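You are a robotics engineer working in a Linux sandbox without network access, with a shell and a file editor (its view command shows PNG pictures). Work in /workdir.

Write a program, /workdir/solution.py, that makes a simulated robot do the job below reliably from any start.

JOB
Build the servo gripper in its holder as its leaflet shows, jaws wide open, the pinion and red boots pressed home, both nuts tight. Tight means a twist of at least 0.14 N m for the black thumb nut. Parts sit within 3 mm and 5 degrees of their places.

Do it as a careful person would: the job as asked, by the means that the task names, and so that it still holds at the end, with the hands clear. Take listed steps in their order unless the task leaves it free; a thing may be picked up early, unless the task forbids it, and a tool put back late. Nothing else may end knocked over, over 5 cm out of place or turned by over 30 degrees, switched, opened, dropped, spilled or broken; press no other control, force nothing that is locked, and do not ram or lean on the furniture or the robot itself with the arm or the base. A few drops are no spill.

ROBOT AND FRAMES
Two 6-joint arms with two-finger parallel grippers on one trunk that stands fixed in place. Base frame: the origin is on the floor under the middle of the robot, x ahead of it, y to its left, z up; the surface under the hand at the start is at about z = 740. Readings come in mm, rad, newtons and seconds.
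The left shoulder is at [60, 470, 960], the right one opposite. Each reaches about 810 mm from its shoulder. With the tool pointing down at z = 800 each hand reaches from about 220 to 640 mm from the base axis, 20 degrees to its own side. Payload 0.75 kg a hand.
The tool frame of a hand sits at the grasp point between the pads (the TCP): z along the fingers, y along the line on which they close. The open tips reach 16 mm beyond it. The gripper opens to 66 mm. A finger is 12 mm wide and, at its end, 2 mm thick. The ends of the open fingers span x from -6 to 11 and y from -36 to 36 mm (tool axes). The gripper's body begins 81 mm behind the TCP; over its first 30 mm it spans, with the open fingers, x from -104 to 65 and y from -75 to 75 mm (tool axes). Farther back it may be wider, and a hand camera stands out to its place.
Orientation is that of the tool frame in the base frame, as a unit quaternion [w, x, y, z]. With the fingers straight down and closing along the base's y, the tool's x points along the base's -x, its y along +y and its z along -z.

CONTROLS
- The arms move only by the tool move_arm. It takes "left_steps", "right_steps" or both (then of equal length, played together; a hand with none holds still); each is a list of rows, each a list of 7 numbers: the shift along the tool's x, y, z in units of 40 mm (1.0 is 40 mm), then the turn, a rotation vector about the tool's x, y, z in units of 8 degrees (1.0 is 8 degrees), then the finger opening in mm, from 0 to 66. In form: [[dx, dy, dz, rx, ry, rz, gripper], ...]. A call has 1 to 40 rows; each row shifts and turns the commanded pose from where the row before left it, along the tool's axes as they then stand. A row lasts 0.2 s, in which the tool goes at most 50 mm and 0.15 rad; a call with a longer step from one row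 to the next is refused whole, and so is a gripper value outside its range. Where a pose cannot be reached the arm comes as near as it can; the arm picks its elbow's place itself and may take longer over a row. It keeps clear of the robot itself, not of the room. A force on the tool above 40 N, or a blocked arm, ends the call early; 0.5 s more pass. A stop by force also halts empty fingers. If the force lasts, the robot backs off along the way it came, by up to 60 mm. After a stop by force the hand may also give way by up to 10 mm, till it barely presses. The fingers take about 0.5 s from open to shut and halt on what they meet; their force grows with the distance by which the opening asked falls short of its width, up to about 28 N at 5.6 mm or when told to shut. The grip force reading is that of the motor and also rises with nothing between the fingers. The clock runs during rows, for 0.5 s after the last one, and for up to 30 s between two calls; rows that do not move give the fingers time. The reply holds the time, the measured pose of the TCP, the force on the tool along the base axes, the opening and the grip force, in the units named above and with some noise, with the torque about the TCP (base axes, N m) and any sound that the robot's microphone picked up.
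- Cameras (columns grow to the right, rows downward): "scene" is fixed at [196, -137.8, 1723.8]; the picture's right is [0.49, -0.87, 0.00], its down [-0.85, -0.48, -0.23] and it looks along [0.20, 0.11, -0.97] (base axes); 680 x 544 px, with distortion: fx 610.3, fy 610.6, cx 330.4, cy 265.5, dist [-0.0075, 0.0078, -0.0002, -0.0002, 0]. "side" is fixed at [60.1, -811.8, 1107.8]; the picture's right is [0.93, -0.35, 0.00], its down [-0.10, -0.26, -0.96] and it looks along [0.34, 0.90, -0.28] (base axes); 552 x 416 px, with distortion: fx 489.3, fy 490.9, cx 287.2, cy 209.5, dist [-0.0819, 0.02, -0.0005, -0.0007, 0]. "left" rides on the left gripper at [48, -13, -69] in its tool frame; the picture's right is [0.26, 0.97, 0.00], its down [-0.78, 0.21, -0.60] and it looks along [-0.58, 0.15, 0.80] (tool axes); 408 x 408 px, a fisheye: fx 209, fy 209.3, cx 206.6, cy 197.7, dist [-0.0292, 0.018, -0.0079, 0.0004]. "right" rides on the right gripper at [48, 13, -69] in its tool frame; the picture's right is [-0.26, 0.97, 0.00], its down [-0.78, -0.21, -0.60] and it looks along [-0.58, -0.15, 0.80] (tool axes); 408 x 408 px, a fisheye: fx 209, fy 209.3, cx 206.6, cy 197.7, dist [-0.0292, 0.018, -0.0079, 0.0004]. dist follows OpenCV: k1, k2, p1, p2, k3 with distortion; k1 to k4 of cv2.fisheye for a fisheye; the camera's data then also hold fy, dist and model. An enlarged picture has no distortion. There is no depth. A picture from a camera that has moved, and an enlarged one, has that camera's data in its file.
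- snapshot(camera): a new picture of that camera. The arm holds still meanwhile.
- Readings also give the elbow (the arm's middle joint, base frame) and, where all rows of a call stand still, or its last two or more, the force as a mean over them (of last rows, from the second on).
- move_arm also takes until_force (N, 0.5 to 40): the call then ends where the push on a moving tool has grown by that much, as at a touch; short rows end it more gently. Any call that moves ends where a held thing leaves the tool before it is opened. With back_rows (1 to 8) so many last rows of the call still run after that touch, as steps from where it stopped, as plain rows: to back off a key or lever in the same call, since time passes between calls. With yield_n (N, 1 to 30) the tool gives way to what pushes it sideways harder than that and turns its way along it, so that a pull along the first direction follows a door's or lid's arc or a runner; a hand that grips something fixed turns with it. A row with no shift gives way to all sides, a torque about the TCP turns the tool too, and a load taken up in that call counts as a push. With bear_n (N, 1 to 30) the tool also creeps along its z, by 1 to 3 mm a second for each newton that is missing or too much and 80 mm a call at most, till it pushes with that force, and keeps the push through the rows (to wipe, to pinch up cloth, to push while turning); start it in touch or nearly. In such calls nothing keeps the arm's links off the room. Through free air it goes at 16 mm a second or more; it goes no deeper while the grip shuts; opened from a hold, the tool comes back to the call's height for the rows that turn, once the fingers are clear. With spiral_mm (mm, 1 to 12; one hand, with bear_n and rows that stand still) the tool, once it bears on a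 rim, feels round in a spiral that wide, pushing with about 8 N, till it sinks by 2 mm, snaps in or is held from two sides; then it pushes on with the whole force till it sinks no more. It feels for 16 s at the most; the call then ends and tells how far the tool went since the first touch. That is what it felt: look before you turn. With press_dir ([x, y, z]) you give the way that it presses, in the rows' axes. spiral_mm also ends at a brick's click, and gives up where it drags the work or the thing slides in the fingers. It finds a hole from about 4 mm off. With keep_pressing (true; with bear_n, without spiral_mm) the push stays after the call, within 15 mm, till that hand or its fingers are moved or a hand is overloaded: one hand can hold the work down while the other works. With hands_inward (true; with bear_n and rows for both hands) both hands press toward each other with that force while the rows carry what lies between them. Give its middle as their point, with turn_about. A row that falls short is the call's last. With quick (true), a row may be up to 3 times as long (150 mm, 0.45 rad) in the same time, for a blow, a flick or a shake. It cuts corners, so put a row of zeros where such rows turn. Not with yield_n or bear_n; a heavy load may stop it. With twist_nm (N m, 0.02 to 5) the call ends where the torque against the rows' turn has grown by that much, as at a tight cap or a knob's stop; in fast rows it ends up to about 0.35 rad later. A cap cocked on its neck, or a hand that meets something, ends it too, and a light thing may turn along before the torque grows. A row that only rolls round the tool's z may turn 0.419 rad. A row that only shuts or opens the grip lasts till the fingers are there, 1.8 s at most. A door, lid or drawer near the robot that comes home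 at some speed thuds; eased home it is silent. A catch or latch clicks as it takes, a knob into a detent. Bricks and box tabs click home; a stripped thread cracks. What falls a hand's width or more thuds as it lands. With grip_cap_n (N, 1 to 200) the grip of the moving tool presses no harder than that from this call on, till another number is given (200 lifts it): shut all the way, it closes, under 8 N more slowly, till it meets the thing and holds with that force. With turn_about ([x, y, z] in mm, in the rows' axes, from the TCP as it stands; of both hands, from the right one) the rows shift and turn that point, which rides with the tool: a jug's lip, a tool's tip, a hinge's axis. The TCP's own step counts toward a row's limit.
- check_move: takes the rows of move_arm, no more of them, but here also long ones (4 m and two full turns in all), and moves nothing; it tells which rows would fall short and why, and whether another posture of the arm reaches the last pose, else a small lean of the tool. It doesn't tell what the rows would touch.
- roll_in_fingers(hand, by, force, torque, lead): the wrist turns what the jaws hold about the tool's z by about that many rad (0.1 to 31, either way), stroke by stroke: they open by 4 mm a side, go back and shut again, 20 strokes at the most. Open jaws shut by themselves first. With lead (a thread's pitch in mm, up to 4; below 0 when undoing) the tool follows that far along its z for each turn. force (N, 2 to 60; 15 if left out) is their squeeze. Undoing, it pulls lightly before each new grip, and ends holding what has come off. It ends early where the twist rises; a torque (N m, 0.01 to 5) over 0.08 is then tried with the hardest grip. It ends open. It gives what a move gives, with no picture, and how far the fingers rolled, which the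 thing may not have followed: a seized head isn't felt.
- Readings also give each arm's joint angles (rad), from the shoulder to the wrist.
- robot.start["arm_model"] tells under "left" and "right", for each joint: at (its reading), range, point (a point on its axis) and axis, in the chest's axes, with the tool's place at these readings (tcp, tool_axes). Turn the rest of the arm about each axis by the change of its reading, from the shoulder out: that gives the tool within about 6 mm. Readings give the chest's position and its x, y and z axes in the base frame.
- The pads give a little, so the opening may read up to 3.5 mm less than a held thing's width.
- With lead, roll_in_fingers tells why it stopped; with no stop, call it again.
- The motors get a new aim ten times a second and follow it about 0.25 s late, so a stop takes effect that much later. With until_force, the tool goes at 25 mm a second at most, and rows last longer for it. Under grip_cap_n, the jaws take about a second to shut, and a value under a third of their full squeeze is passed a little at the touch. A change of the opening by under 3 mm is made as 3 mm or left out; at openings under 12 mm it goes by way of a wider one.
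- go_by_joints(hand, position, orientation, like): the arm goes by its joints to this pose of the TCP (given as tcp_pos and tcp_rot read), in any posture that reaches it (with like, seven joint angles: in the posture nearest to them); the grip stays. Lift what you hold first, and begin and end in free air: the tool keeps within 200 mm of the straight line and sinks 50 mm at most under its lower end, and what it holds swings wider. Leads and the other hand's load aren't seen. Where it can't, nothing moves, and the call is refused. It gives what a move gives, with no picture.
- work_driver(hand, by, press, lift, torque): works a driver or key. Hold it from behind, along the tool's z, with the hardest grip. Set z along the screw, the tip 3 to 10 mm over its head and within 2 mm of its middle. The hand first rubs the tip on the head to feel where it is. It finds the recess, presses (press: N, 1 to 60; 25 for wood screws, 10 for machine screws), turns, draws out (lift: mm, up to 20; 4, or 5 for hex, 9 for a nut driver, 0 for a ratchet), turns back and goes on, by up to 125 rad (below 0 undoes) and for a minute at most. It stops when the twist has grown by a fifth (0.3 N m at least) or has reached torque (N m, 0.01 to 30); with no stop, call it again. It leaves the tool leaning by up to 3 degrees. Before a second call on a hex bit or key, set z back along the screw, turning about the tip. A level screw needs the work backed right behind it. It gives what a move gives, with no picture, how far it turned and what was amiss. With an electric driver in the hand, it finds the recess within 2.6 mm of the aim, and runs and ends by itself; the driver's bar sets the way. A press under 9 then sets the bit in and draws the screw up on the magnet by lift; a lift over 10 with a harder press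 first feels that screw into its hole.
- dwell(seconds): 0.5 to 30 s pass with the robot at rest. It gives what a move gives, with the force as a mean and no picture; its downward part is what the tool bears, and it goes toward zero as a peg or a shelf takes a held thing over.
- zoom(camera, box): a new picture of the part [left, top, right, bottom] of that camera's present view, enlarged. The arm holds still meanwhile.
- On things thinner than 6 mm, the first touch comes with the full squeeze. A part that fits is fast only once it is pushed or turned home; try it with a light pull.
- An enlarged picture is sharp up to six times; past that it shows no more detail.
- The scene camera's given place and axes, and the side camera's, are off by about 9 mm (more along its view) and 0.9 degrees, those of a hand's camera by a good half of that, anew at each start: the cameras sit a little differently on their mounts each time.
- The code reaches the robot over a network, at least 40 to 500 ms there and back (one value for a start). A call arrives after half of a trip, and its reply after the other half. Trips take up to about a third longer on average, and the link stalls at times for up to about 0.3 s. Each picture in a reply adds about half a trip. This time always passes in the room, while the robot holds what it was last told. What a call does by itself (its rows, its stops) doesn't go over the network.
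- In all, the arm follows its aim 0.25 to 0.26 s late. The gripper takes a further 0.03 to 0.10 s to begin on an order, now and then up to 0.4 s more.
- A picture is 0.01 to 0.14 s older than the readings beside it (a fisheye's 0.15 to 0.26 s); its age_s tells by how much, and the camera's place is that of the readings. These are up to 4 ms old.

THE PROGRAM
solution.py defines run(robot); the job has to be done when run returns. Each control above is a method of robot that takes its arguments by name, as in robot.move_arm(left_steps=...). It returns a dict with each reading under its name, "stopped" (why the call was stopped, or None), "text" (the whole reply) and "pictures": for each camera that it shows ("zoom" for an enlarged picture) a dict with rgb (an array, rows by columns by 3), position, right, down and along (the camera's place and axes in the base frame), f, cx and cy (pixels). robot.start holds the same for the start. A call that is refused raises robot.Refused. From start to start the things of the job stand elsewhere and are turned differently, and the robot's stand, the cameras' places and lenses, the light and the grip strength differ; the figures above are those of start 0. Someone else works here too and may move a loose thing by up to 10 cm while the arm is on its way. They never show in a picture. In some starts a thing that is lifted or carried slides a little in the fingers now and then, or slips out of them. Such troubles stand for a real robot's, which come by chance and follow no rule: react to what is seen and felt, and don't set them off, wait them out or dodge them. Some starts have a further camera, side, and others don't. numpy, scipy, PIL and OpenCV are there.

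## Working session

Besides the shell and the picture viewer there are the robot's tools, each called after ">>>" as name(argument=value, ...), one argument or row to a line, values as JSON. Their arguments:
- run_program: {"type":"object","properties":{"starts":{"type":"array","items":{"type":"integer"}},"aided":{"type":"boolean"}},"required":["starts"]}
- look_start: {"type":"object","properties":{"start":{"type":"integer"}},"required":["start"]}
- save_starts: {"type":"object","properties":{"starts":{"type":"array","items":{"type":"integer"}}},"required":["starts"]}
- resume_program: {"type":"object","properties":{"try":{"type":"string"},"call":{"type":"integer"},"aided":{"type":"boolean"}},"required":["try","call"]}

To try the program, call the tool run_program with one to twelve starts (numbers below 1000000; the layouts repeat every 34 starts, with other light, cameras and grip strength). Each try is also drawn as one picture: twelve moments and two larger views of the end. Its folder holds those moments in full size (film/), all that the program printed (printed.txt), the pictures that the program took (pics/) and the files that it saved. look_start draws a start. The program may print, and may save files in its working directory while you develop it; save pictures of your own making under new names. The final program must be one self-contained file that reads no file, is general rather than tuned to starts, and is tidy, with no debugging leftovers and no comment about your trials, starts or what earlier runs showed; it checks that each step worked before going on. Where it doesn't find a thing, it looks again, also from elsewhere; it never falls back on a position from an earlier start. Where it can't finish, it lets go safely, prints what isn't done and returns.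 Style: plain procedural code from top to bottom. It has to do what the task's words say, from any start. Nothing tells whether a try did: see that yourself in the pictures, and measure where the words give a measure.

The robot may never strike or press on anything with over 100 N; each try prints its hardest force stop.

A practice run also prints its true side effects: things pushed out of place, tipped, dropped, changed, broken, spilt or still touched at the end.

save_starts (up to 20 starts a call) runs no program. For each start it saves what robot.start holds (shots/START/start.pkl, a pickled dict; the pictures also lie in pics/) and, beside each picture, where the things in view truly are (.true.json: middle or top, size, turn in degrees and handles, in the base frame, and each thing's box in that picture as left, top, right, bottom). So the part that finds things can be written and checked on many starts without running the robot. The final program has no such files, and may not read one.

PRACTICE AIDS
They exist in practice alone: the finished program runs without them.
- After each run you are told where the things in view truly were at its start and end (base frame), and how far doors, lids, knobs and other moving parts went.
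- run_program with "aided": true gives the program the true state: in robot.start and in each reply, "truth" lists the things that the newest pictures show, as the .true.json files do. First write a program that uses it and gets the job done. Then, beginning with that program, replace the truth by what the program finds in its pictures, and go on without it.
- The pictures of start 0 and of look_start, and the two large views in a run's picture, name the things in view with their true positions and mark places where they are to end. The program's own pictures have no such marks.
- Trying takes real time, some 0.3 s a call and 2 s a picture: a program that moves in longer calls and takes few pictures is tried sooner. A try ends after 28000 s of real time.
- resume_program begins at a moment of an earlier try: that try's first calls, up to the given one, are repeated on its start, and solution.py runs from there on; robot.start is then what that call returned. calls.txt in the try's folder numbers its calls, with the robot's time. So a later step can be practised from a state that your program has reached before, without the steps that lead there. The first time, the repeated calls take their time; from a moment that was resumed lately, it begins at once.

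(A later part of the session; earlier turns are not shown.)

```bash
cd /workdir && awk '$1>=785 && $1<=1050' runs/049_start322/log.txt | cut -c1-260 | head -170
```

```text
785 1162 STEP nut [([568.0, -55.0, 814.0], 90.0, 0, [806.0, 822.0]), ([502.0, -55.0, 814.0], -121.0, 0, [806.0, 822.0])] [([535.0, -55.0, 778.0], -91.0, 0, [744.0, 813.0])]
785 1162 CHECKPOINT done nut cpu 105
785 1162 3.5 [(77.5, 'r', np.float64(35.0), 2), (77.5, 'r', np.float64(32.5), 2), (75.0, 'r', np.float64(30.0), 2), (72.5, 'r', np.float64(30.0), 0), (72.5, 'r', np.float64(27.5), 2), (62.5, 'r', np.float64(25.0), 0)]
787 1165 refine right found 0.52 n 212 surprise 0.4 [0.1 -0.6 -0.5 -0.2 -0.1 0. ]
787 1165 tighten right at [0. 0. 11.] z [0.5 0. -0.87] x [-0.87 0. -0.5 ] [-355. -427.5] 0.5376167482095582
788 1167 sink 12 [0.4 -0.2 -1.6] [-8. -4. 2.]
789 1168 sink 4 [-1.2 -0.9 -0.6] [-6. -4. 3.]
790 1169 sink 0 [-0.3 0.4 2.3] [2. 2. 4.]
791 1170 settle [1.3 0.8 1.7] [15. 10. -6.]
792 1171 settle [-1.2 -0.6 -2.6] [21. 13. -4.]
793 1172 settle [1.4 0.3 1.5] [-9. -6. 2.]
794 1173  piece -0.02 idle -9.00 walked 3.6 30.6 [17. 12. -5.] [90.0, -121.0] [806.0, 806.0] [-40.0, -65.0]
795 1175  piece 0.02 idle -9.00 walked 1.2 30.6 [-13. -10. 2.] [90.0, -121.0] [806.0, 806.0] [-40.0, -65.0]
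796 1176  piece 0.03 idle -9.00 walked 1.1 30.6 [-12. -12. 2.] [90.0, -121.0] [806.0, 806.0] [-40.0, -65.0]
797 1178 back [0.5 0.5 1.1] [-17. -10. 1.] [90.0, -121.0]
799 1181  piece 0.23 idle -0.02 walked 2.3 20.4 [18. 12. -4.] [90.0, -121.0] [806.0, 806.0] [-40.0, -65.0]
801 1183 back [-0.4 -0.7 -0.1] [-16. -9. 1.] [90.0, -121.0]
803 1186  piece 0.31 idle -0.02 walked 1.0 20.4 [17. 11. -4.] [90.0, -121.0] [806.0, 806.0] [-40.0, -65.0]
806 1189 opened [-0. -0. -0.1] [11. 8. -2.]
809 1191 refine right found 0.51 n 230 surprise 0.1 [0.3 0.1 0. -0. -0. -0.1]
810 1191 built nut right found 0.43 n 94 [-2. 1.8 -0.3 -0.1 1.1 0. ]
814 1196 refine scene found 0.62 n 485 surprise 0.7 [-0.3 0. 0.1 -0. 0. -0.2]
814 1196 fixtures 712.0 [array([218., 52.])]
815 1196 refine scene found 0.62 n 481 surprise 0.1 [-0.1 0. 0.1 -0. 0. -0. ]
816 1196 built rack scene found 0.69 n 202 [-5.9 -0.7 0.2 0.1 0. -0.1]
816 1196 plan boot part 0.0 seat 0.6 direct 2.8 best 2.8 right build at [0. 0. 14.] z [-0.71 0. -0.71] x [-0.71 0. 0.71] None
816 1196 plan boot part 1.0 seat 0.6 direct 6.4 best 6.4 right build at [0. 0. 15.] z [-0.91 0. -0.42] x [-0.42 0. 0.91] None
818 1206 refine right found 0.64 n 157 surprise 5.4 [-0.9 -1. -0.4 -0.9 0.1 -0.1]
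818 1206 part boot True [-0.7 0.9 0. 0. 0. -0. ]
820 1209 sink 14 [1.3 -1.2 0.8] [-5. -4. 5.]
821 1210 sink 5 [0.8 -0.6 -0.6] [-3. -4. 5.]
822 1211 sink 0 [-1.5 0.5 0.5] [-3. -2. 4.]
823 1211 refine right found 0.62 n 141 surprise 1.0 [-0.5 -1.6 -0.9 -0.3 -0.1 -0.5]
823 1211 part boot True [-0.4 -1.1 0. 0. 0. -0.5]
825 1214 gripped 18.7 22.5 [([609.0, -259.0, 749.0], -62.0, 90, [740.0, 759.0]), ([392.0, -86.0, 750.0], -163.0, 90, [740.0, 759.0])]
825 1214 slip [1. 2.7 -1.5 -0.6 -0. 0.4]
827 1216 in hand found 0.59 n 103 [-2.4 -0. 1.1 0.5 -1.2 0.6]
830 1225 in hand found 0.63 n 103 [0.2 0.1 -0.3 -0.3 0.5 -0.1]
831 1225 refine right found 0.55 n 199 surprise 0.1 [0.1 -0.2 -0. 0. -0. 0.1]
832 1225 built rack right found 0.38 n 24 [10.9 0.1 -0.1 -0.5 -0.2 -0.2]
833 1227 sink 11 [-0.6 -0. -0.6] [-11. -5. 2.]
834 1227 in hand found 0.62 n 103 [0. 0. 0. 0. 0. -0.1]
835 1227 refine right found 0.55 n 212 surprise 1.0 [-0.3 0.5 0.4 0.1 -0. -0. ]
836 1228 sink 5 [-2. -0.3 -2.3] [-5. -3. 3.]
836 1228  aim [-0.67 0.32] [-0.1 -0.5 0. ] h 7.3
837 1229  aim [0.46 0.13] [-0. -0.8 -0.4] h 3.6
838 1230 peck (0, 0) 3.5 [-0. -0.5 -0.7 -1.4 0.1 0.4] [-10. -5. 5.]
839 1231 peck (0, 0) 6.0 [-0.9 -0.1 -1. -1.6 0.2 0.3] [-10. -5. 6.]
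840 1237 peck (0, 0) None [0.4 0.8 -2.6 -1.5 0.3 0.5] [4. 1. 6.]
844 1239 in hand found 0.56 n 120 [1. 0.1 -0.7 -0.9 5. -1.1]
845 1239 refine right found 0.56 n 213 surprise 0.3 [0.1 0.2 -0.1 0. -0.1 -0.1]
846 1241 sink 5 [-0.7 0.6 0.9] [2. 1. -6.]
846 1241  aim [-0.01 0.95] [0.1 -0.2 0. ] h 4.1
847 1242  aim [0.12 -0.1 ] [-0.1 0.2 -0.4] h 5.4
848 1243 peck (0, 0) 3.5 [-1.4 0.2 0.3 -0.1 0.3 0.3] [1. 0. 3.]
849 1244 peck (0, 0) 6.0 [-1.8 0.1 -0.4 -0.2 0.4 0.3] [-6. -4. 6.]
850 1250 peck (0, 0) None [-2.1 1. -0.4 -0.5 0.5 0.5] [-12. -5. 4.]
854 1252 in hand found 0.59 n 120 [-0. 0.1 -0.2 -0.1 0. 0. ]
855 1252 refine right found 0.52 n 229 surprise 0.4 [0. 0. 0.6 0. -0. -0. ]
856 1253 sink 5 [0.8 -0.2 1.7] [7. 4. -5.]
856 1253  aim [1.4 -0.71] [0.2 -1.3 -0.3] h 3.3
857 1254  aim [0.59 0.8 ] [0.7 -1. -0.5] h 2.5
858 1255  aim [-1.35 -0.22] [0.4 -0.3 -0.5] h 4.3
859 1256  aim [-0.39 -1.35] [0.1 -0.2 -0.9] h 5.1
860 1256  aim [0.78 0.86] [0.7 -0.2 -1.4] h 3.9
861 1257  aim [-0.27 -0.22] [0.4 -0. -1.1] h 4.7
862 1258 peck (0.8, 0) 3.5 [0.1 0.4 -0.4 -0.5 -0.4 1. ] [-7. -5. 4.]
863 1259 peck (0.8, 0) 6.0 [-0.3 0.7 -0.5 -0.5 -0.1 1. ] [1. -1. 6.]
864 1265 peck (0.8, 0) None [-0.4 2. -1.2 -0.7 -0.1 0.9] [-1. -2. 4.]
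868 1267 in hand found 0.59 n 121 [0.2 0. -0.1 -0.1 1.6 -0.1]
869 1267 refine right found 0.56 n 225 surprise 1.2 [0.4 0.1 -0.7 0. -0.1 -0.2]
870 1269 sink 5 [-2.2 -0.6 -1.7] [11. 5. -4.]
870 1269  aim [-1.05 0.81] [0.6 -0.3 0.2] h 6.7
871 1269  aim [0.77 -0.12] [0.7 -0.2 -0.2] h 5.4
872 1270  aim [-0.37 -0.69] [0.7 0.3 -0.2] h 4.8
873 1271  aim [1.92 0.05] [0.9 0. -0.9] h 5.4
874 1272  aim [-0.76 -0.05] [0.9 0.6 -0.5] h 6.1
875 1273 peck (-0.8, 0) 3.5 [-1.5 1.7 0.2 0.3 -1.1 0.4] [2. -1. 3.]
876 1274 peck (-0.8, 0) 6.0 [-1.8 1.5 -0. 0.1 -1. 0.2] [-11. -5. 4.]
877 1280 peck (-0.8, 0) None [-0.6 1.5 -1.3 -0.3 -0.9 0.2] [3. -0. 6.]
881 1282 in hand found 0.59 n 113 [0.3 -0.4 0.2 1. 3.4 0.9]
882 1282 refine right found 0.58 n 252 surprise 0.5 [-0.3 0.4 0.6 0.1 0.1 -0.1]
883 1284 sink 5 [-1.4 -1.3 -0.4] [14. 6. -5.]
883 1284  aim [0.33 -0.82] [-0.2 0.3 0. ] h 5.4
884 1284  aim [-0.1 1.06] [0.4 0.4 0.2] h 4.5
885 1285  aim [0.13 -0.51] [0.2 0.5 0.3] h 5.0
886 1286 peck (0, 0.8) 3.5 [-1.4 -0.9 -1.2 -0.1 -0.1 0.4] [-6. -3. 3.]
887 1288 peck (0, 0.8) 6.0 [-1.7 -1. -1.2 -0.2 0. 0.2] [2. 0. 6.]
888 1293 peck (0, 0.8) None [1.3 -1. -3.9 -0.3 -0.1 0.2] [2. 1. 6.]
892 1295 in hand found 0.66 n 112 [0.5 0.1 -1.7 -0. 1.9 -0.1]
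893 1295 refine right found 0.60 n 220 surprise 0.2 [-0. 0.1 -0.1 0. 0. -0.2]
894 1297 sink 5 [0.2 -0.5 -1.5] [14. 8. -4.]
894 1297  aim [0.55 0.13] [-0.7 1.1 -0.1] h 6.5
895 1298 peck (0, -0.8) 3.5 [0.3 -0.7 -0. 0.8 0.4 0.1] [1. 0. 4.]
896 1299 peck (0, -0.8) 6.0 [0.4 -1.1 -1.4 0.6 0.3 -0. ] [-0. -0. 5.]
897 1304 peck (0, -0.8) None [1.2 -1.5 -2.9 0.4 -0. 0.2] [-8. -5. 4.]
901 1307 in hand found 0.62 n 112 [-0.4 -0.2 -0.4 0. -0.2 -0.4]
902 1307 refine right found 0.57 n 208 surprise 0.2 [-0.1 0.4 0.1 0.1 0. -0.1]
903 1308 sink 5 [0.1 -0.1 -3.5] [1. 2. 3.]
903 1308  aim [2.57 -0.46] [-0.6 0.9 0.2] h 8.5
904 1309  aim [1.84 -0.11] [-0.2 0.4 0.4] h 1.5
905 1310  aim [-1.26 0.19] [-0.2 1.2 0.8] h 3.1
906 1311  aim [-0.95 0.69] [-0.1 1.1 0.9] h 3.4
907 1312  aim [1.69 0.96] [0. 0.4 0.8] h 3.4
908 1312  aim [-0.75 -0.16] [-0.4 1. 1.2] h 4.9
909 1314 peck (1.1, 1.1) 3.5 [0.4 2.4 -1.2 0.6 0.3 -1.5] [-9. -5. 4.]
910 1314 peck (1.1, 1.1) 6.0 [0.4 2.4 -1.5 0.6 0.3 -1.5] [-7. -3. 6.]
911 1320 peck (1.1, 1.1) None [1.9 0.5 -5.5 0.5 -0.2 -0.4] [-12. -6. 3.]
913 1320 in hand found 0.49 n 111 [-1.3 0.1 0.2 -0.2 -0.6 0.1]
914 1320 refine right found 0.56 n 234 surprise 0.4 [0.2 -0. -0.4 -0. -0. -0. ]
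915 1322 slid [-0.9 1. 14.3 1. 0.4 -0.4] [0. 0. 6.]
916 1327 rubbed [1.5 -1.3 8.5 0.7 -0.3 0.2] [-8. -4. 3.]
917 1328 slid [-0.3 1.9 8.5 1.4 0.3 -0.1] [-8. -4. 6.]
918 1334 rubbed [-0.3 -0.4 5.4 1.2 0. 0.5] [-2. -1. 5.]
919 1334 slid [-0.7 1.3 5.4 1.2 0.1 -0.2] [-4. -3. 5.]
920 1334 in hand found 0.02 n 107 [-0.2 -0.2 -0.5 -0.1 -0.3 -0.1]
921 1334 in hand found 0.57 n 139 [5. 0.1 -5.8 -0.5 44. -0.1]
922 1334 refine right found 0.56 n 215 surprise 1.7 [0.2 0.4 0.2 0.1 -0. 0.2]
922 1334 on the post False [-10.9 1.2 14.3 1.9 44.1 -0.3] [([609.0, -259.0, 749.0], -62.0, 90, [740.0, 759.0]), ([536.0, -93.0, 842.0], -90.0, 45, [827.0, 858.0])]
926 1344 in hand found 0.53 n 138 [0.1 0. -0.2 0.4 0.4 0.1]
927 1344 refine right found 0.47 n 358 surprise 1.6 [1. -0. -0.5 -0. -0. -0.4]
928 1345 sink 5 [27.7 23.6 6. ] [-7. -5. -1.]
928 1345  aim [26.4 24.51] [0.7 -0.5 -0.2] h -1.0
929 1346  aim [3.5 3.55] [-4.5 5.8 -0.8] h 8.6
930 1347  aim [1.22 0.39] [-4.8 6.2 -0.9] h 5.6
931 1348  aim [-1.08 0.1 ] [-4.8 6.7 -1. ] h 4.5
932 1349  aim [0.31 0.28] [-4.3 5.9 -1.3] h -1.6
933 1350  aim [1.05 0.1 ] [-5.2 7.1 -1.2] h 16.0
934 1351  aim [-1.6 -1.12] [-4.3 6.4 -1.7] h -4.2
935 1351  aim [1.59 1.79] [-5.1 7.3 -1.4] h 22.1
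936 1352  aim [-0.3 -1.09] [-4. 6.1 -1.9] h -4.3
937 1353  aim [1.18 0.39] [-3.7 6.1 -2.2] h -0.7
938 1354  aim [0.44 -0.24] [-4. 6.5 -1.8] h 1.6
939 1355  aim [-0.75 -0.53] [-4.2 6.9 -1.3] h 2.7
941 1357 peck (-1.1, -1.1) 3.5 [-1.1 -1.8 -5.8 6.6 4. 1.4] [13. 9. 3.]
943 1357 in hand found 0.23 n 134 [-0.6 -0.2 -0.4 1.1 2.5 -0.2]
944 1357 in hand found 0.55 n 131 [0.2 -0.1 -1.6 0.6 15.3 -0.4]
945 1357 refine right found 0.45 n 237 surprise 0.9 [0.3 -0.5 -0.4 -0.1 0.1 0. ]
946 1361 slid [43.8 -47.6 13.6 0. 0.1 -0. ] [-11. -10. 1.]
947 1362 slid [41.4 -44.8 12.1 0.8 0.6 -0.2] [-12. -12. 1.]
948 1363 slid [41.5 -45. 10.4 0.5 0.3 -0.2] [-13. -12. 1.]
949 1364 slid [40.2 -43.3 8.1 0.8 0.7 -0. ] [-12. -12. -1.]
950 1365 slid [41. -45.3 2.2 0.1 0.4 0.2] [5. 5. 0.]
951 1366 slid [39.5 -43.1 -0.9 0.6 0.6 -0.1] [-12. -11. 1.]
952 1366 in hand found 0.49 n 130 [-0.1 0.1 -0.4 -0.3 0.9 0.6]
953 1366 refine right found 0.57 n 276 surprise 1.3 [0.2 -0.2 -0.1 0.1 0. -0.2]
953 1366 on the post False [39.4 -42.7 -0.6 1. 1.5 -0.3] [([609.0, -259.0, 749.0], -62.0, 90, [740.0, 759.0]), ([492.0, -135.0, 831.0], -91.0, 3, [818.0, 843.0])]
960 1373 in hand found 0.53 n 130 [0.2 0. -0.2 0.1 1.4 0.1]
961 1373 refine right found 0.68 n 148 surprise 0.8 [-0.2 -0.3 -0.1 -0. 0.1 0.2]
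962 1374 sink 5 [49.5 46.1 -3.8] [3. 2. 2.]
962 1374  aim [49.71 46.28] [-0.8 0.7 0. ] h 8.8
963 1375  aim [14.32 12.28] [-8.7 10.6 -2.6] h 5.0
964 1376  aim [0.98 1.6 ] [-10.8 13.3 -4.6] h 6.1
965 1377  aim [0.49 1.04] [-10.5 12.5 -6.7] h 4.0
966 1378  aim [-0.2 0.36] [-10.2 12.1 -8. ] h -1.2
967 1379  aim [0.4 -0.67] [-11.2 12.6 -9.8] h 14.8
968 1380  aim [0.59 -0.67] [-10.8 12.3 -10.3] h 13.0
969 1381  aim [-0.3 -0.05] [-10. 11.8 -10.8] h 4.1
970 1382  aim [0.06 0.22] [-9.6 11.1 -11.5] h 2.0
971 1382  aim [-0.07 0.36] [-9.5 10.9 -11.7] h -1.1
972 1383  aim [0.06 0.5 ] [-9.7 11.4 -11.9] h 5.5
973 1384  aim [-0.28 0.61] [-9.8 11.4 -11.8] h 4.5
975 1386 peck (1.1, -1.1) 3.5 [0.1 -1.3 -1.4 11. 9.9 11.3] [3. 3. 2.]
976 1387 peck (1.1, -1.1) 6.0 [0.4 -0.6 -6.3 11.3 9.8 11.3] [9. 9. 5.]
978 1387 in hand found 0.23 n 130 [-0.3 -0.3 -0.8 1.5 0.3 0.4]
979 1387 in hand found 0.58 n 110 [0.5 -0.1 -1.8 0.4 17.4 0.2]
980 1387 refine right found 0.46 n 234 surprise 3.5 [0.4 1. -1.4 0.1 0.1 -0.2]
981 1393 slid [73.1 -68.3 15.1 0.1 0.1 0.1] [-5. -3. 2.]
982 1394 slid [72.4 -66.9 12.6 0.3 0.4 0.2] [2. 2. 3.]
983 1395 slid [72. -66.8 9.9 0.4 0.4 0.2] [2. 1. 4.]
```

```bash
cd /workdir && cat src/k_steps.py
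```

```text
# ---------------------------------------------------------------------------
# Building in
# ---------------------------------------------------------------------------

JAW_OPEN, BOOT_HEIGHT = 39.6, 29.6

# How high over its seat a nut stands on its stud: with the stud's tip in its hole, and on its rim.
NUT_ON_STUD = (6.2, 7.1)

# The leaflet's steps in their order, with each part's seat in the housing's frame.
STEPS = [("servo", shift(10, 0, 7.7)), ("plate", shift(0, 0, 45)), ("pinion", shift(0, 0, 45.5)),
         ("rack", shift(JAW_OPEN, 0, 49)), ("rack", turn_z(np.pi) @ shift(JAW_OPEN, 0, 49)), ("cover", shift(0, 0, 57)),
         ("nut", shift(0, STUD_Y, 65)), ("nut", shift(0, -STUD_Y, 65)),
         ("boot", shift(JAW_OPEN, 0, 49 + BOOT_HEIGHT)), ("boot", turn_z(np.pi) @ shift(JAW_OPEN, 0, 49 + BOOT_HEIGHT))]

# For each kind: how high over its seat it first touches, how far it has to sink from there to be in,
# and how high and at how many degrees it may stand once it is let go.
ENTRY = {"servo": 25.5, "plate": 28, "pinion": 4.5, "rack": 9, "cover": 16, "nut": 8, "boot": 20.5}
ENTERED = {kind: 4.2 for kind in ENTRY} | {"pinion": 2.6}
STANDS_HIGH = {kind: 2.8 for kind in ENTRY} | {"plate": 5.5, "pinion": 4.5, "nut": 9.5, "boot": 14}
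LEANS = {kind: 4.5 for kind in ENTRY} | {"plate": 8, "nut": 9, "boot": 9}

# Where the fingertips may press a part home, and with how many newtons, one after the other.
PRESS_POINTS = {kind: [(0, 0, SHAPES[kind]["high"][2])] for kind in ("pinion", "boot")}
PRESS_POINTS["plate"] = [(x, y, 4) for x in (-26, 26) for y in (-STUD_Y, 0, STUD_Y)]
PRESS_FORCES = {kind: (10, 15, 20, 24, 28, 31) for kind in PRESS_POINTS} | {"plate": (8, 12)}

# For each kind: how truly it has to be aimed in mm, and how far from its middle that still counts.
FITS = {"servo": (0.3, 20), "plate": (0.25, 33), "pinion": (0.25, 12), "rack": (0.3, 35), "cover": (0.25, 33),
        "nut": (0.25, 0), "boot": (0.5, 10)}
OFFSETS = [(0, 0), (0, 0), (0.8, 0), (-0.8, 0), (0, 0.8), (0, -0.8), (1.1, 1.1), (-1.1, -1.1), (1.1, -1.1), (-1.1, 1.1)]


def over_seat(work, arm, seat, height):
    return carrying_to(arm, lifted(holder_pose(work) @ seat, height))


def seat_miss(work, arm, seat):
    """How the held part lies against its seat, along the holder's axes."""
    pose = inverse(holder_pose(work)) @ true_tool(work, arm) @ arm["in hand"]
    return np.concatenate([pose[:3, 3] - seat[:3, 3], to_six(pose @ inverse(seat))[3:]])


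def look_at_built(work, camera, part, heights=(0,)):
    """How a part that was built in lies against its seat, along the seat's axes, or None if it is not seen there."""
    kind, pose = part["kind"], holder_pose(work) @ part["seat"]
    slides = 12 if kind in ("rack", "boot") else 2
    view = take_view(work, camera, swept(apply(pose, SHAPES[kind]["corners"]), heights), 6 + slides)
    to_camera = inverse(true_camera(work, view))
    screens = hand_screens(work, view) + placed(to_camera @ holder_pose(work), built_bodies(work, but=part))
    pivot = to_camera @ pose
    starts = [about(pivot, shift(along, 0, height))
              for height in heights for along in ((0, -6, 6) if slides > 2 else (0,))]
    if kind == "plate":
        starts += [about(pivot, shift(0, 0, 2.5) @ tilt(side * 4 * DEG)) for tilt in (turn_x, turn_y) for side in SIDES]
    doubt = spread([slides, 1.0, 1.5 + max(heights)], 2)
    fit = locate(view, [(SHAPES[kind], pivot)], pivot, doubt, screens, starts, 4, 6 if kind == "plate" else 3,
                 colour_weigher(work, view, part))
    note("built", kind, camera, "found %.2f n %d" % (fit["found"], fit["count"]), six(from_six(fit["six"])))  #D
    sketch(view, "built", [(SHAPES[kind], fit["motion"] @ pivot)], screens)  #D
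    return fit["six"] if fit["found"] > EDGES_NEEDED[kind] and fit["count"] > 20 else None


def look_at_seated(work, camera, part):
    """Like look_at_built, for a part that may still stand high."""
    look_at_housing(work, camera)
    return look_at_built(work, camera, part, np.arange(0, STANDS_HIGH[part["kind"]], 3.5))


def is_seated(kind, off):
    """Whether a part that lies so far off its seat is in it, if not yet pressed or screwed home or slid open."""
    if off is None:
        return False
    along = 14 if kind in ("rack", "boot") else 2.8
    turned = abs(off[5]) if SYMMETRY[kind] <= 2 else 0
    return (abs(off[0]) < along and abs(off[1]) < 2.8 and -4 < off[2] < STANDS_HIGH[kind]
            and max(np.hypot(*off[3:5]), turned) < LEANS[kind] * DEG)


def lies_flat(off):
    return off is not None and off[2] < 1.5 and np.hypot(*off[3:5]) < 1.5 * DEG


def confirm_seated(work, arm, part):
    """Like look_at_seated. Where the first view has the part off its seat, two more views have their say."""
    offs = [look_at_seated(work, arm["hand"], part)]
    for swing in () if is_seated(part["kind"], offs[0]) else (35, -35):
        camera = go_and_look(work, (holder_pose(work) @ part["seat"])[:3, 3], swing, 100)
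        offs.append(look_at_seated(work, camera, part) if camera else None)
    seen = [off for off in offs if off is not None]
    return np.median(seen, axis=0) if len(seen) > len(offs) / 2 else None


def jaw_parts(work, seat):
    """The rack and the boot that are built in on the seat's side."""
    return [part for part in work["parts"] if part["state"] == "built" and part["kind"] in ("rack", "boot")
            and part["seat"][0, 3] * seat[0, 3] > 0]


def jaw_place(work, camera, seat):
    """Look how far out the jaw on the seat's side has slid, and keep that in mind. Gives how far, or None."""
    parts = sorted(jaw_parts(work, seat), key=lambda part: part["kind"])
    off = look_at_built(work, camera, parts[0])
    if not is_seated(parts[0]["kind"], off):
        return None
    place = min(abs((parts[0]["seat"] @ from_six(off))[0, 3]), JAW_OPEN + 1.2)
    for part in parts:
        part["seat"] = shift(np.sign(seat[0, 3]) * place - part["seat"][0, 3], 0, 0) @ part["seat"]
    return place


def find_jaw(work, seat):
    """Like jaw_place, from the scene camera and else from a hand."""
    make_room(work)
    look_at_housing(work, "scene")
    place = jaw_place(work, "scene", seat)
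    for swing in (0, 40, -40):
        camera = go_and_look(work, (holder_pose(work) @ seat)[:3, 3], swing, 100) if place is None else None
        if camera:
            look_at_housing(work, camera)
            place = jaw_place(work, camera, seat)
    return place


def seat_now(work, kind, seat):
    """A boot's seat goes with its rack."""
    if kind != "boot":
        return seat
    return shift(jaw_parts(work, seat)[0]["seat"][0, 3] - seat[0, 3], 0, 0) @ seat


def look_again(work, arm, seat, mm, degrees):
    """Look at the held part and at where it is to go. Tells whether it is still held so that it can go there."""
    seen = look_in_hand(work, arm, mm, degrees)
    look_at_housing(work, arm["hand"])
    return seen and hold_for(work, arm, holder_pose(work) @ seat)[0] < 29


def bring_over(work, arm, seat):
    """Bring the held part close over its seat. Gives the seat, turned as the hand needs it; None if it can't go in."""
    kind, (cost, pose) = arm["holds"]["kind"], hold_for(work, arm, holder_pose(work) @ seat)
    if cost > 29:
        return None
    angles = stroke_range(work, arm, lifted(pose, 5), arm["grasp"], 3.0) if kind == "nut" else []
    seat = inverse(holder_pose(work)) @ pose @ turn_z(angles[len(angles) // 4] if len(angles) else 0)
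    travel(work, arm, over_seat(work, arm, seat, ENTRY[kind] + 22))
    if not look_again(work, arm, seat, 2.5, 4):
        return None
    if kind == "boot":
        jaw_place(work, arm["hand"], seat)
        seat = seat_now(work, kind, seat)
    sink(work, arm, over_seat(work, arm, seat, ENTRY[kind]), (11,), arm["in hand"][:3, 3])
    return seat if look_again(work, arm, seat, 0.6, 1) else None


def peck(work, arm, seat, offset):
    """One try to get the held part started in its seat, so far off the seat's axis. Tells whether it went in."""
    kind, point = arm["holds"]["kind"], arm["in hand"][:3, 3]
    pose = over_seat(work, arm, shift(*offset, 0) @ seat, ENTRY[kind])
    take_aim(work, arm, pose, point, *FITS[kind])
    arm["bound"] = True
    for depth in (3.5, 6.0) if kind == "nut" else (3.5, 6.0, None):
        if depth:
            swing_by(work, arm, miss(work, arm, pose, point)[0][2] - depth, point)
        else:
            rub(work, arm, pose, point, FITS[kind][1])
        note("peck", offset, depth, six(from_six(seat_miss(work, arm, lifted(seat, ENTRY[kind])))), arm["force"].round())  #D
        if miss(work, arm, pose, point)[0][2] > ENTERED[kind]:
            return True
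    return kind == "nut"


def feel_distance(work, arm, seat):
    """The camera judges poorly how far off a held nut is. Its known height as it rests on the stud tells better."""
    height = seat_miss(work, arm, seat)[2]
    sight = middle_of("nut", arm["in hand"]) - true_mount(work, arm)[:3, 3]
    felt = sight * (np.clip(height, *NUT_ON_STUD) - height) / (true_tool(work, arm)[2, :3] @ sight)
    if np.linalg.norm(felt) < 4:
        arm["felt"], arm["in hand"] = arm["felt"] + felt, shift(felt) @ arm["in hand"]
    note("felt", felt.round(1), "height %.1f" % height)  #D


def slide_down(work, arm, seat):
    """Lower a part that has gone in for as far as it slides. Gives its height over the seat."""
    kind, point = arm["holds"]["kind"], arm["in hand"][:3, 3]
    height, stalls = seat_miss(work, arm, seat)[2], 0
    while height > 0.3 and stalls < 3:
        before = height
        nudge(work, arm, over_seat(work, arm, seat, max(height - 6, -3.5)), point)
        height = seat_miss(work, arm, seat)[2]
        note("slid", six(from_six(seat_miss(work, arm, seat))), arm["force"].round())  #D
        if before - height < 1.5 and height < (6 if kind == "boot" else 2.5):
            break
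        if before - height < 1.5:
            rub(work, arm, over_seat(work, arm, seat, 0), point, FITS[kind][1], 4.0)
            height, stalls = seat_miss(work, arm, seat)[2], stalls + 1
            note("rubbed", six(from_six(seat_miss(work, arm, seat))), arm["force"].round())  #D
    return height


def draw_out(work, arm, seat):
    """Lift the held part clear of its seat again."""
    kind, point = arm["holds"]["kind"], arm["in hand"][:3, 3]
    ease_off(work, arm)
    for up in np.arange(seat_miss(work, arm, seat)[2] + 6, ENTRY[kind], 6):
        nudge(work, arm, over_seat(work, arm, seat, up), point)
    swing_by(work, arm, ENTRY[kind] + 5 - seat_miss(work, arm, seat)[2], point)
    arm["bound"] = False


def lower_in(work, arm, seat):
    """Get the held part into its seat. Tells whether it went down far enough."""
    kind = arm["holds"]["kind"]
    for offset in OFFSETS:
        sink(work, arm, over_seat(work, arm, seat, ENTRY[kind]), (5,), arm["in hand"][:3, 3])
        entered = peck(work, arm, seat, offset)
        housing_touched(work)
        peek(work, "peck")  #D
        if entered:
            look_again(work, arm, seat, 0.6, 1.5)
            if kind == "nut":
                feel_distance(work, arm, seat)
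                entered = np.hypot(*seat_miss(work, arm, seat)[:2]) < 1.4
                note("on the stud", entered, six(from_six(seat_miss(work, arm, seat))), truth("nut"))  #D
            else:
                entered = slide_down(work, arm, seat) < STANDS_HIGH[kind]
        if entered and kind == "boot":
            look_again(work, arm, seat, 0.6, 1.5)
            entered = is_seated(kind, seat_miss(work, arm, seat))
            note("on the post", entered, six(from_six(seat_miss(work, arm, seat))), truth("boot"))  #D
        if entered:
            return True
        draw_out(work, arm, seat)
        if not look_again(work, arm, seat, 1.0, 3):
            break
    return False


def press_till_snap(work, arm, home, point, forces, least):
    """Press harder and harder till a snap has been heard, and with so many newtons at least.

    It ends early where the point sinks past its place at the tool's home pose, and so has nothing under it.
    """
    for newtons in forces:
        if newtons > least and "snap" in work["heard"] or miss(work, arm, home, point)[0][2] > 7:
            break
        if press_down(work, arm, newtons, point):
            break
        note("pressed", newtons, apply(inverse(holder_pose(work)) @ true_tool(work, arm), point).round(1), arm["force"], repr(work["heard"]))  #D


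def push_outward(work, arm, tool, seat):
    """Slide the jaw that the fingers hold against its end stop. The tool's pose is that for a jaw at JAW_OPEN."""
    for beyond in (1.5, 3.5):
        nudge(work, arm, shift(holder_pose(work)[:3, 0] * np.sign(seat[0, 3]) * beyond) @ tool)
        note("opened out", apply(inverse(holder_pose(work)), -miss(work, arm, tool)[0] + holder_pose(work)[:3, 3]).round(1), arm["force"].round())  #D


def wide_open(seat):
    """The seat of a rack or a boot with its jaw wide open."""
    return shift(np.sign(seat[0, 3]) * JAW_OPEN - seat[0, 3], 0, 0) @ seat


def build_in(work, arm, seat):
    """Put the held part into its seat and let go of it. If it does not go in, the hand keeps it."""
    part = arm["holds"]
    kind, seat = part["kind"], bring_over(work, arm, seat)
    work["heard"] = ""
    if seat is None or not lower_in(work, arm, seat @ shift(-1.2 * (kind == "rack"), 0, 0)):
        return
    if kind in ("pinion", "boot"):
        forces = (8, 12, 16) if kind == "pinion" else (7,)
        press_till_snap(work, arm, over_seat(work, arm, seat, 0), arm["in hand"][:3, 3], forces, 16)
        ease_off(work, arm)
    if kind in ("rack", "boot"):
        seat = wide_open(seat)
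        push_outward(work, arm, over_seat(work, arm, seat, seat_miss(work, arm, seat)[2] - 1), seat)
    if kind == "nut":
        start_thread(work, arm, seat)
    let_go(work, arm, max(arm["width"], arm["grasp"]["width"] - 1))
    part.update(state="built", seat=seat, pose=holder_pose(work) @ seat, snapped="snap" in work["heard"])
    peek(work, "let go")  #D
    part["off"] = confirm_seated(work, arm, part)
    part["home"] = lies_flat(part["off"]) if kind == "plate" else part["snapped"] and kind == "pinion"
    if not is_seated(kind, part["off"]):
        lose(part)


def pressing_hand(work, part, point):
    """The arm that best presses on a point of a built part, and its tool's pose in the part's frame."""
    pose = holder_pose(work) @ part["seat"]
    own, bodies = (SHAPES[part["kind"]], lifted(pose, -2)), obstacles(work, but=part)
    grasps = grasps_in(shift(point), [(0, 0, 0, heading, 0, 0) for heading in range(0, 360, 20)], np.arange(0, 51, 10))
    choices = [(posture_cost(arm, pose @ grasp["pose"]) + 3 * grasp["cost"], arm, grasp["pose"])
               for arm in work["arms"].values() for grasp in grasps]
    choices.sort(key=lambda choice: choice[0])
    return min(choices[:40], key=lambda choice: choice[0] + crowding_cost(work, bodies, own, pose @ choice[2], 0))[1:]


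def push_home(work, part):
    """Press a part that stands in its seat home with the shut fingertips, where it is highest. Tells whether it is."""
    kind = part["kind"]
    point = max(PRESS_POINTS[kind], key=lambda point: apply(from_six(part["off"]), point)[2] - 0.01 * abs(point[1]))
    arm, in_part = pressing_hand(work, part, point)
    make_room(work, arm)
    travel(work, arm, lifted(holder_pose(work) @ part["seat"] @ in_part, 38), 0)
    off = look_at_seated(work, arm["hand"], part)
    off = np.zeros(6) if off is None else off
    tool = holder_pose(work) @ part["seat"] @ shift(off[0], 0, 0) @ in_part
    height, work["heard"] = max(apply(from_six(off), point)[2] - point[2], 0), "snap" if part["snapped"] else ""
    sink(work, arm, tool, (height + 14, height + 5))
    arm["bound"] = True
    sink(work, arm, tool, np.arange(height, -3, -3))
    press_till_snap(work, arm, tool, TIP, PRESS_FORCES[kind], 20)
    height = -miss(work, arm, tool)[0][2]
    peek(work, "pushed")  #D
    ease_off(work, arm)
    arm["bound"] = False
    housing_touched(work)
    glide(work, arm, within_reach(arm, lifted(tool, 35)), 8.0)
    note("pushed", height, repr(work["heard"]), truth(kind))  #D
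    part["snapped"] = "snap" in work["heard"]
    if kind != "plate" and height > -3:
        return height < (3.0 if part["snapped"] else 0.8)
    part["off"] = confirm_seated(work, arm, part)
    if not is_seated(kind, part["off"]):
        lose(part)
    return kind == "plate" and lies_flat(part["off"])


def open_jaw(work, part):
    """Take a jaw by its post or its boot and slide it wide open."""
    holds, seated = holds_for(work, part), holder_pose(work) @ part["seat"]
    costs = hold_costs(work, part, seated, APPROACH_GAP - 1, ("build",)) + [grasp["cost"] for _, grasp in holds]
    if costs.min() == np.inf:
        return
    arm, grasp = holds[np.argmin(costs)]
    pose = best_hold(work, arm, part["kind"], seated, grasp, obstacles(work, but=part), APPROACH_GAP - 1)[1]
    in_seat = inverse(seated) @ pose @ grasp["pose"]
    make_room(work, arm)
    travel(work, arm, lifted(pose @ grasp["pose"], LOOK_HEIGHT), min(grasp["width"] + 2 * APPROACH_GAP, WIDE_OPEN))
    look_at_housing(work, arm["hand"])
    jaw_place(work, arm["hand"], part["seat"])
    if settle(work, arm, holder_pose(work) @ part["seat"] @ in_seat, (24, 14, 5, 0)):
        arm["bound"] = True
        grip(work, arm, part["kind"])
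        push_outward(work, arm, holder_pose(work) @ wide_open(part["seat"]) @ in_seat, part["seat"])
        housing_touched(work)
    let_go(work, arm, grasp["width"])


def keep_open(work, part):
    """See to it that a jaw is wide open. Tells whether it is."""
    for tries_left in (2, 1, 0):
        place = find_jaw(work, part["seat"])
        note("jaw", place, truth("rack"), truth("holder"))  #D
        if place is None:
            lose(part)
            return False
        if place > JAW_OPEN - (0.8 if tries_left == 2 else 1.5):
            return True
        if tries_left:
            open_jaw(work, part)
    return False
```

```bash
cd /workdir && awk '$1>=1010 && $1<=1060' runs/049_start322/log.txt | cut -c1-330 | head -70; sed -n 1005,1050p runs/049_start322/calls.txt | cut -c1-200; ls runs/049_start322 | head -20; ls runs/049_start322/pics | awk -F_ '$1>=1015 && $1<=1050' | grep png | head -30
```

```text
1010 1415 in hand found 0.60 n 127 [-0.4 -1.1 -0.9 2.6 26. 1.9]
1011 1415 refine right found 0.53 n 153 surprise 1.6 [0.6 -0. 0. 0. 0.2 -0.1]
1012 1420 TEXT right hand out of reach, approached as far as the arm can: row 18 (row 18: joint 2 at its end (1 is at the shoulder); short by 4.0 mm and 0.035 rad)
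1012 1420 slid [70.1 -55.6 2.9 1. 15.1 9.8] [7. 8. -2.]
1013 1424 slid [68. -55.6 -0.7 2.2 16.2 9.9] [-7. -8. 4.]
1014 1424 in hand found 0.48 n 150 [1. 0. -0.6 0.3 3. -0.1]
1015 1424 refine right found 0.00 n 0 surprise 0.0 [0. 0. 0. 0. 0. 0.]
1015 1424 on the post False [67. -55.8 -0.8 1.4 19.1 9.7] [([609.0, -259.0, 749.0], -62.0, 90, [740.0, 759.0]), ([480.0, -167.0, 830.0], -74.0, 20, [815.0, 845.0])]
1020 1436 in hand found 0.52 n 152 [0.5 -0. -0. 0.1 1.2 0.1]
1021 1436 refine right found 0.57 n 122 surprise 0.8 [0.2 -0.3 -0.6 0. -0.1 0.3]
1021 1436 BUILD FAILED boot held [([609.0, -259.0, 749.0], -62.0, 90, [740.0, 759.0]), ([503.0, -142.0, 869.0], -60.0, 33, [852.0, 886.0])]
1026 1451 TEXT stopped in row 5 (right hand): the force on the tool passed its limit at 42 N (the readings are from after the stop); the commanded pose is now the measured one
1026 1451 TRAVEL SHORT stopped in row 5 (right hand): the force on the tool passed its limit at 42 N (the readings are from after the stop); the commanded pose is now the measured one (array([-4.11, -1.1 , -45.76]), array([-0.04, 0.03, -0.01]))
1027 1451 in hand found 0.54 n 157 [0.3 0.1 0. -0.3 0.3 0.4]
1029 1457 TEXT stopped in row 11 (right hand): the force on the tool passed its limit at 40 N (the readings are from after the stop); the commanded pose is now the measured one
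1029 1457 TRAVEL SHORT stopped in row 11 (right hand): the force on the tool passed its limit at 40 N (the readings are from after the stop); the commanded pose is now the measured one (array([-0.51, 0.38, -43.94]), array([-0.03, 0.01, -0.01]))
1030 1457 in hand found 0.52 n 157 [-0. 0. -0. -0.1 -0. 0. ]
1032 1462 TEXT stopped in row 11 (right hand): the force on the tool passed its limit at 41 N (the readings are from after the stop); the commanded pose is now the measured one
1032 1462 TRAVEL SHORT stopped in row 11 (right hand): the force on the tool passed its limit at 41 N (the readings are from after the stop); the commanded pose is now the measured one (array([-1.88, 0.73, -43.45]), array([-0.03, 0.01, 0. ]))
1033 1462 in hand found 0.52 n 157 [0. -0. 0. 0. -0. -0.1]
1034 1464 sink 14 [-0.4 0.8 2.5] [3. 2. -12.]
1035 1465 sink 4 [1. 1.6 2.5] [2. 0. 4.]
1036 1466 sink -2.5 [0.1 0.3 -0. ] [-2. -3. 5.]
1038 1468 opened [-0.1 -0.1 0.2] [0. -0. -6.]
1041 1470 refine right found 0.00 n 0 surprise 0.0 [0. 0. 0. 0. 0. 0.]
1043 1477 TEXT heard: thud, thud, thud, thud
1045 1477 refine scene found 0.61 n 480 surprise 1.8 [-0.5 0.3 0.1 -0. -0. 0.3]
1045 1477 candidates boot []
1045 1477 candidates boot [('0.17', array([341., -345.])), ('0.16', array([388., -346.])), ('0.00', array([571., -209.])), ('0.00', array([587., -139.]))]
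1046 1477 examine boot False [('0.30', array([328.2, -348.4, 747.2, -119.2, -15.9, -119.2])), ('0.27', array([350.3, -342.5, 747.2, 10.6, -89.6, 10.5])), ('0.23', array([332.4, -334.2, 747.2, 99.5, -43.3, 99.5]))]
1047 1477 examine boot False [('0.35', array([389.9, -331.8, 747.3, 71.9, -67.6, 71.9])), ('0.25', array([397.5, -349. , 747.3, -35.2, -84.9, -35.1])), ('0.24', array([380.3, -331.9, 747.2, 100.8, -41.8, 100.8]))]
1048 1483 TRAVEL SHORT None (array([-1.4 , 4.11, 12.75]), array([0.02, -0.02, 0.01]))
1049 1483 candidates boot [('0.00', array([668., -31.]))]
1051 1491 TRAVEL SHORT None (array([4.01, -2.04, 12.61]), array([-0.02, -0.02, 0.01]))
1052 1491 candidates boot [('0.00', array([563., 19.]))]
1054 1497 TRAVEL SHORT None (array([-0.09, 4.87, 12.51]), array([0.02, -0.02, -0. ]))
1055 1497 candidates boot [('0.08', array([608., -303.])), ('0.00', array([558., -215.])), ('0.00', array([502., -126.]))]
1058 1504 candidates boot []
1005 1412.7 s move_arm
1006 1413.5 s move_arm
1007 1414.9 s move_arm
1008 1415.0 s zoom
1009 1415.1 s zoom
1010 1415.4 s zoom
1011 1415.9 s zoom
1012 1420.5 s move_arm
1013 1423.7 s move_arm
1014 1423.8 s zoom
1015 1424.1 s zoom
1016 1425.6 s move_arm
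1017 1431.0 s move_arm
1018 1434.4 s move_arm
1019 1436.0 s move_arm
1020 1436.0 s zoom
1021 1436.3 s zoom
1022 1438.0 s move_arm
1023 1439.2 s move_arm
1024 1441.0 s move_arm
1025 1449.9 s move_arm
1026 1451.4 s move_arm
1027 1451.5 s zoom
1028 1454.2 s move_arm
1029 1456.8 s move_arm
1030 1456.8 s zoom
1031 1459.5 s move_arm
1032 1462.2 s move_arm
1033 1462.3 s zoom
1034 1464.1 s move_arm
1035 1465.1 s move_arm
1036 1465.9 s move_arm
1037 1466.8 s move_arm
1038 1467.8 s move_arm
1039 1468.8 s move_arm
1040 1470.4 s move_arm
1041 1470.5 s zoom
1042 1472.3 s move_arm
1043 1477.3 s move_arm
1044 1477.4 s zoom
1045 1477.8 s zoom
1046 1478.4 s zoom
1047 1479.1 s zoom
1048 1483.4 s move_arm
1049 1483.5 s zoom
1050 1487.4 s move_arm
calls.txt
dbg
film
film.png
log.txt
pics
printed.txt
rec.pkl
solution.py
state_1125.pkl
state_131.pkl
state_176.pkl
state_229.pkl
state_271.pkl
state_312.pkl
state_385.pkl
state_622.pkl
state_785.pkl
1019_zoom.png
1020_zoom.png
1036_zoom.png
1037_zoom.png
1038_zoom.png
1039_zoom.png
1045_zoom.png
1046_zoom.png
```

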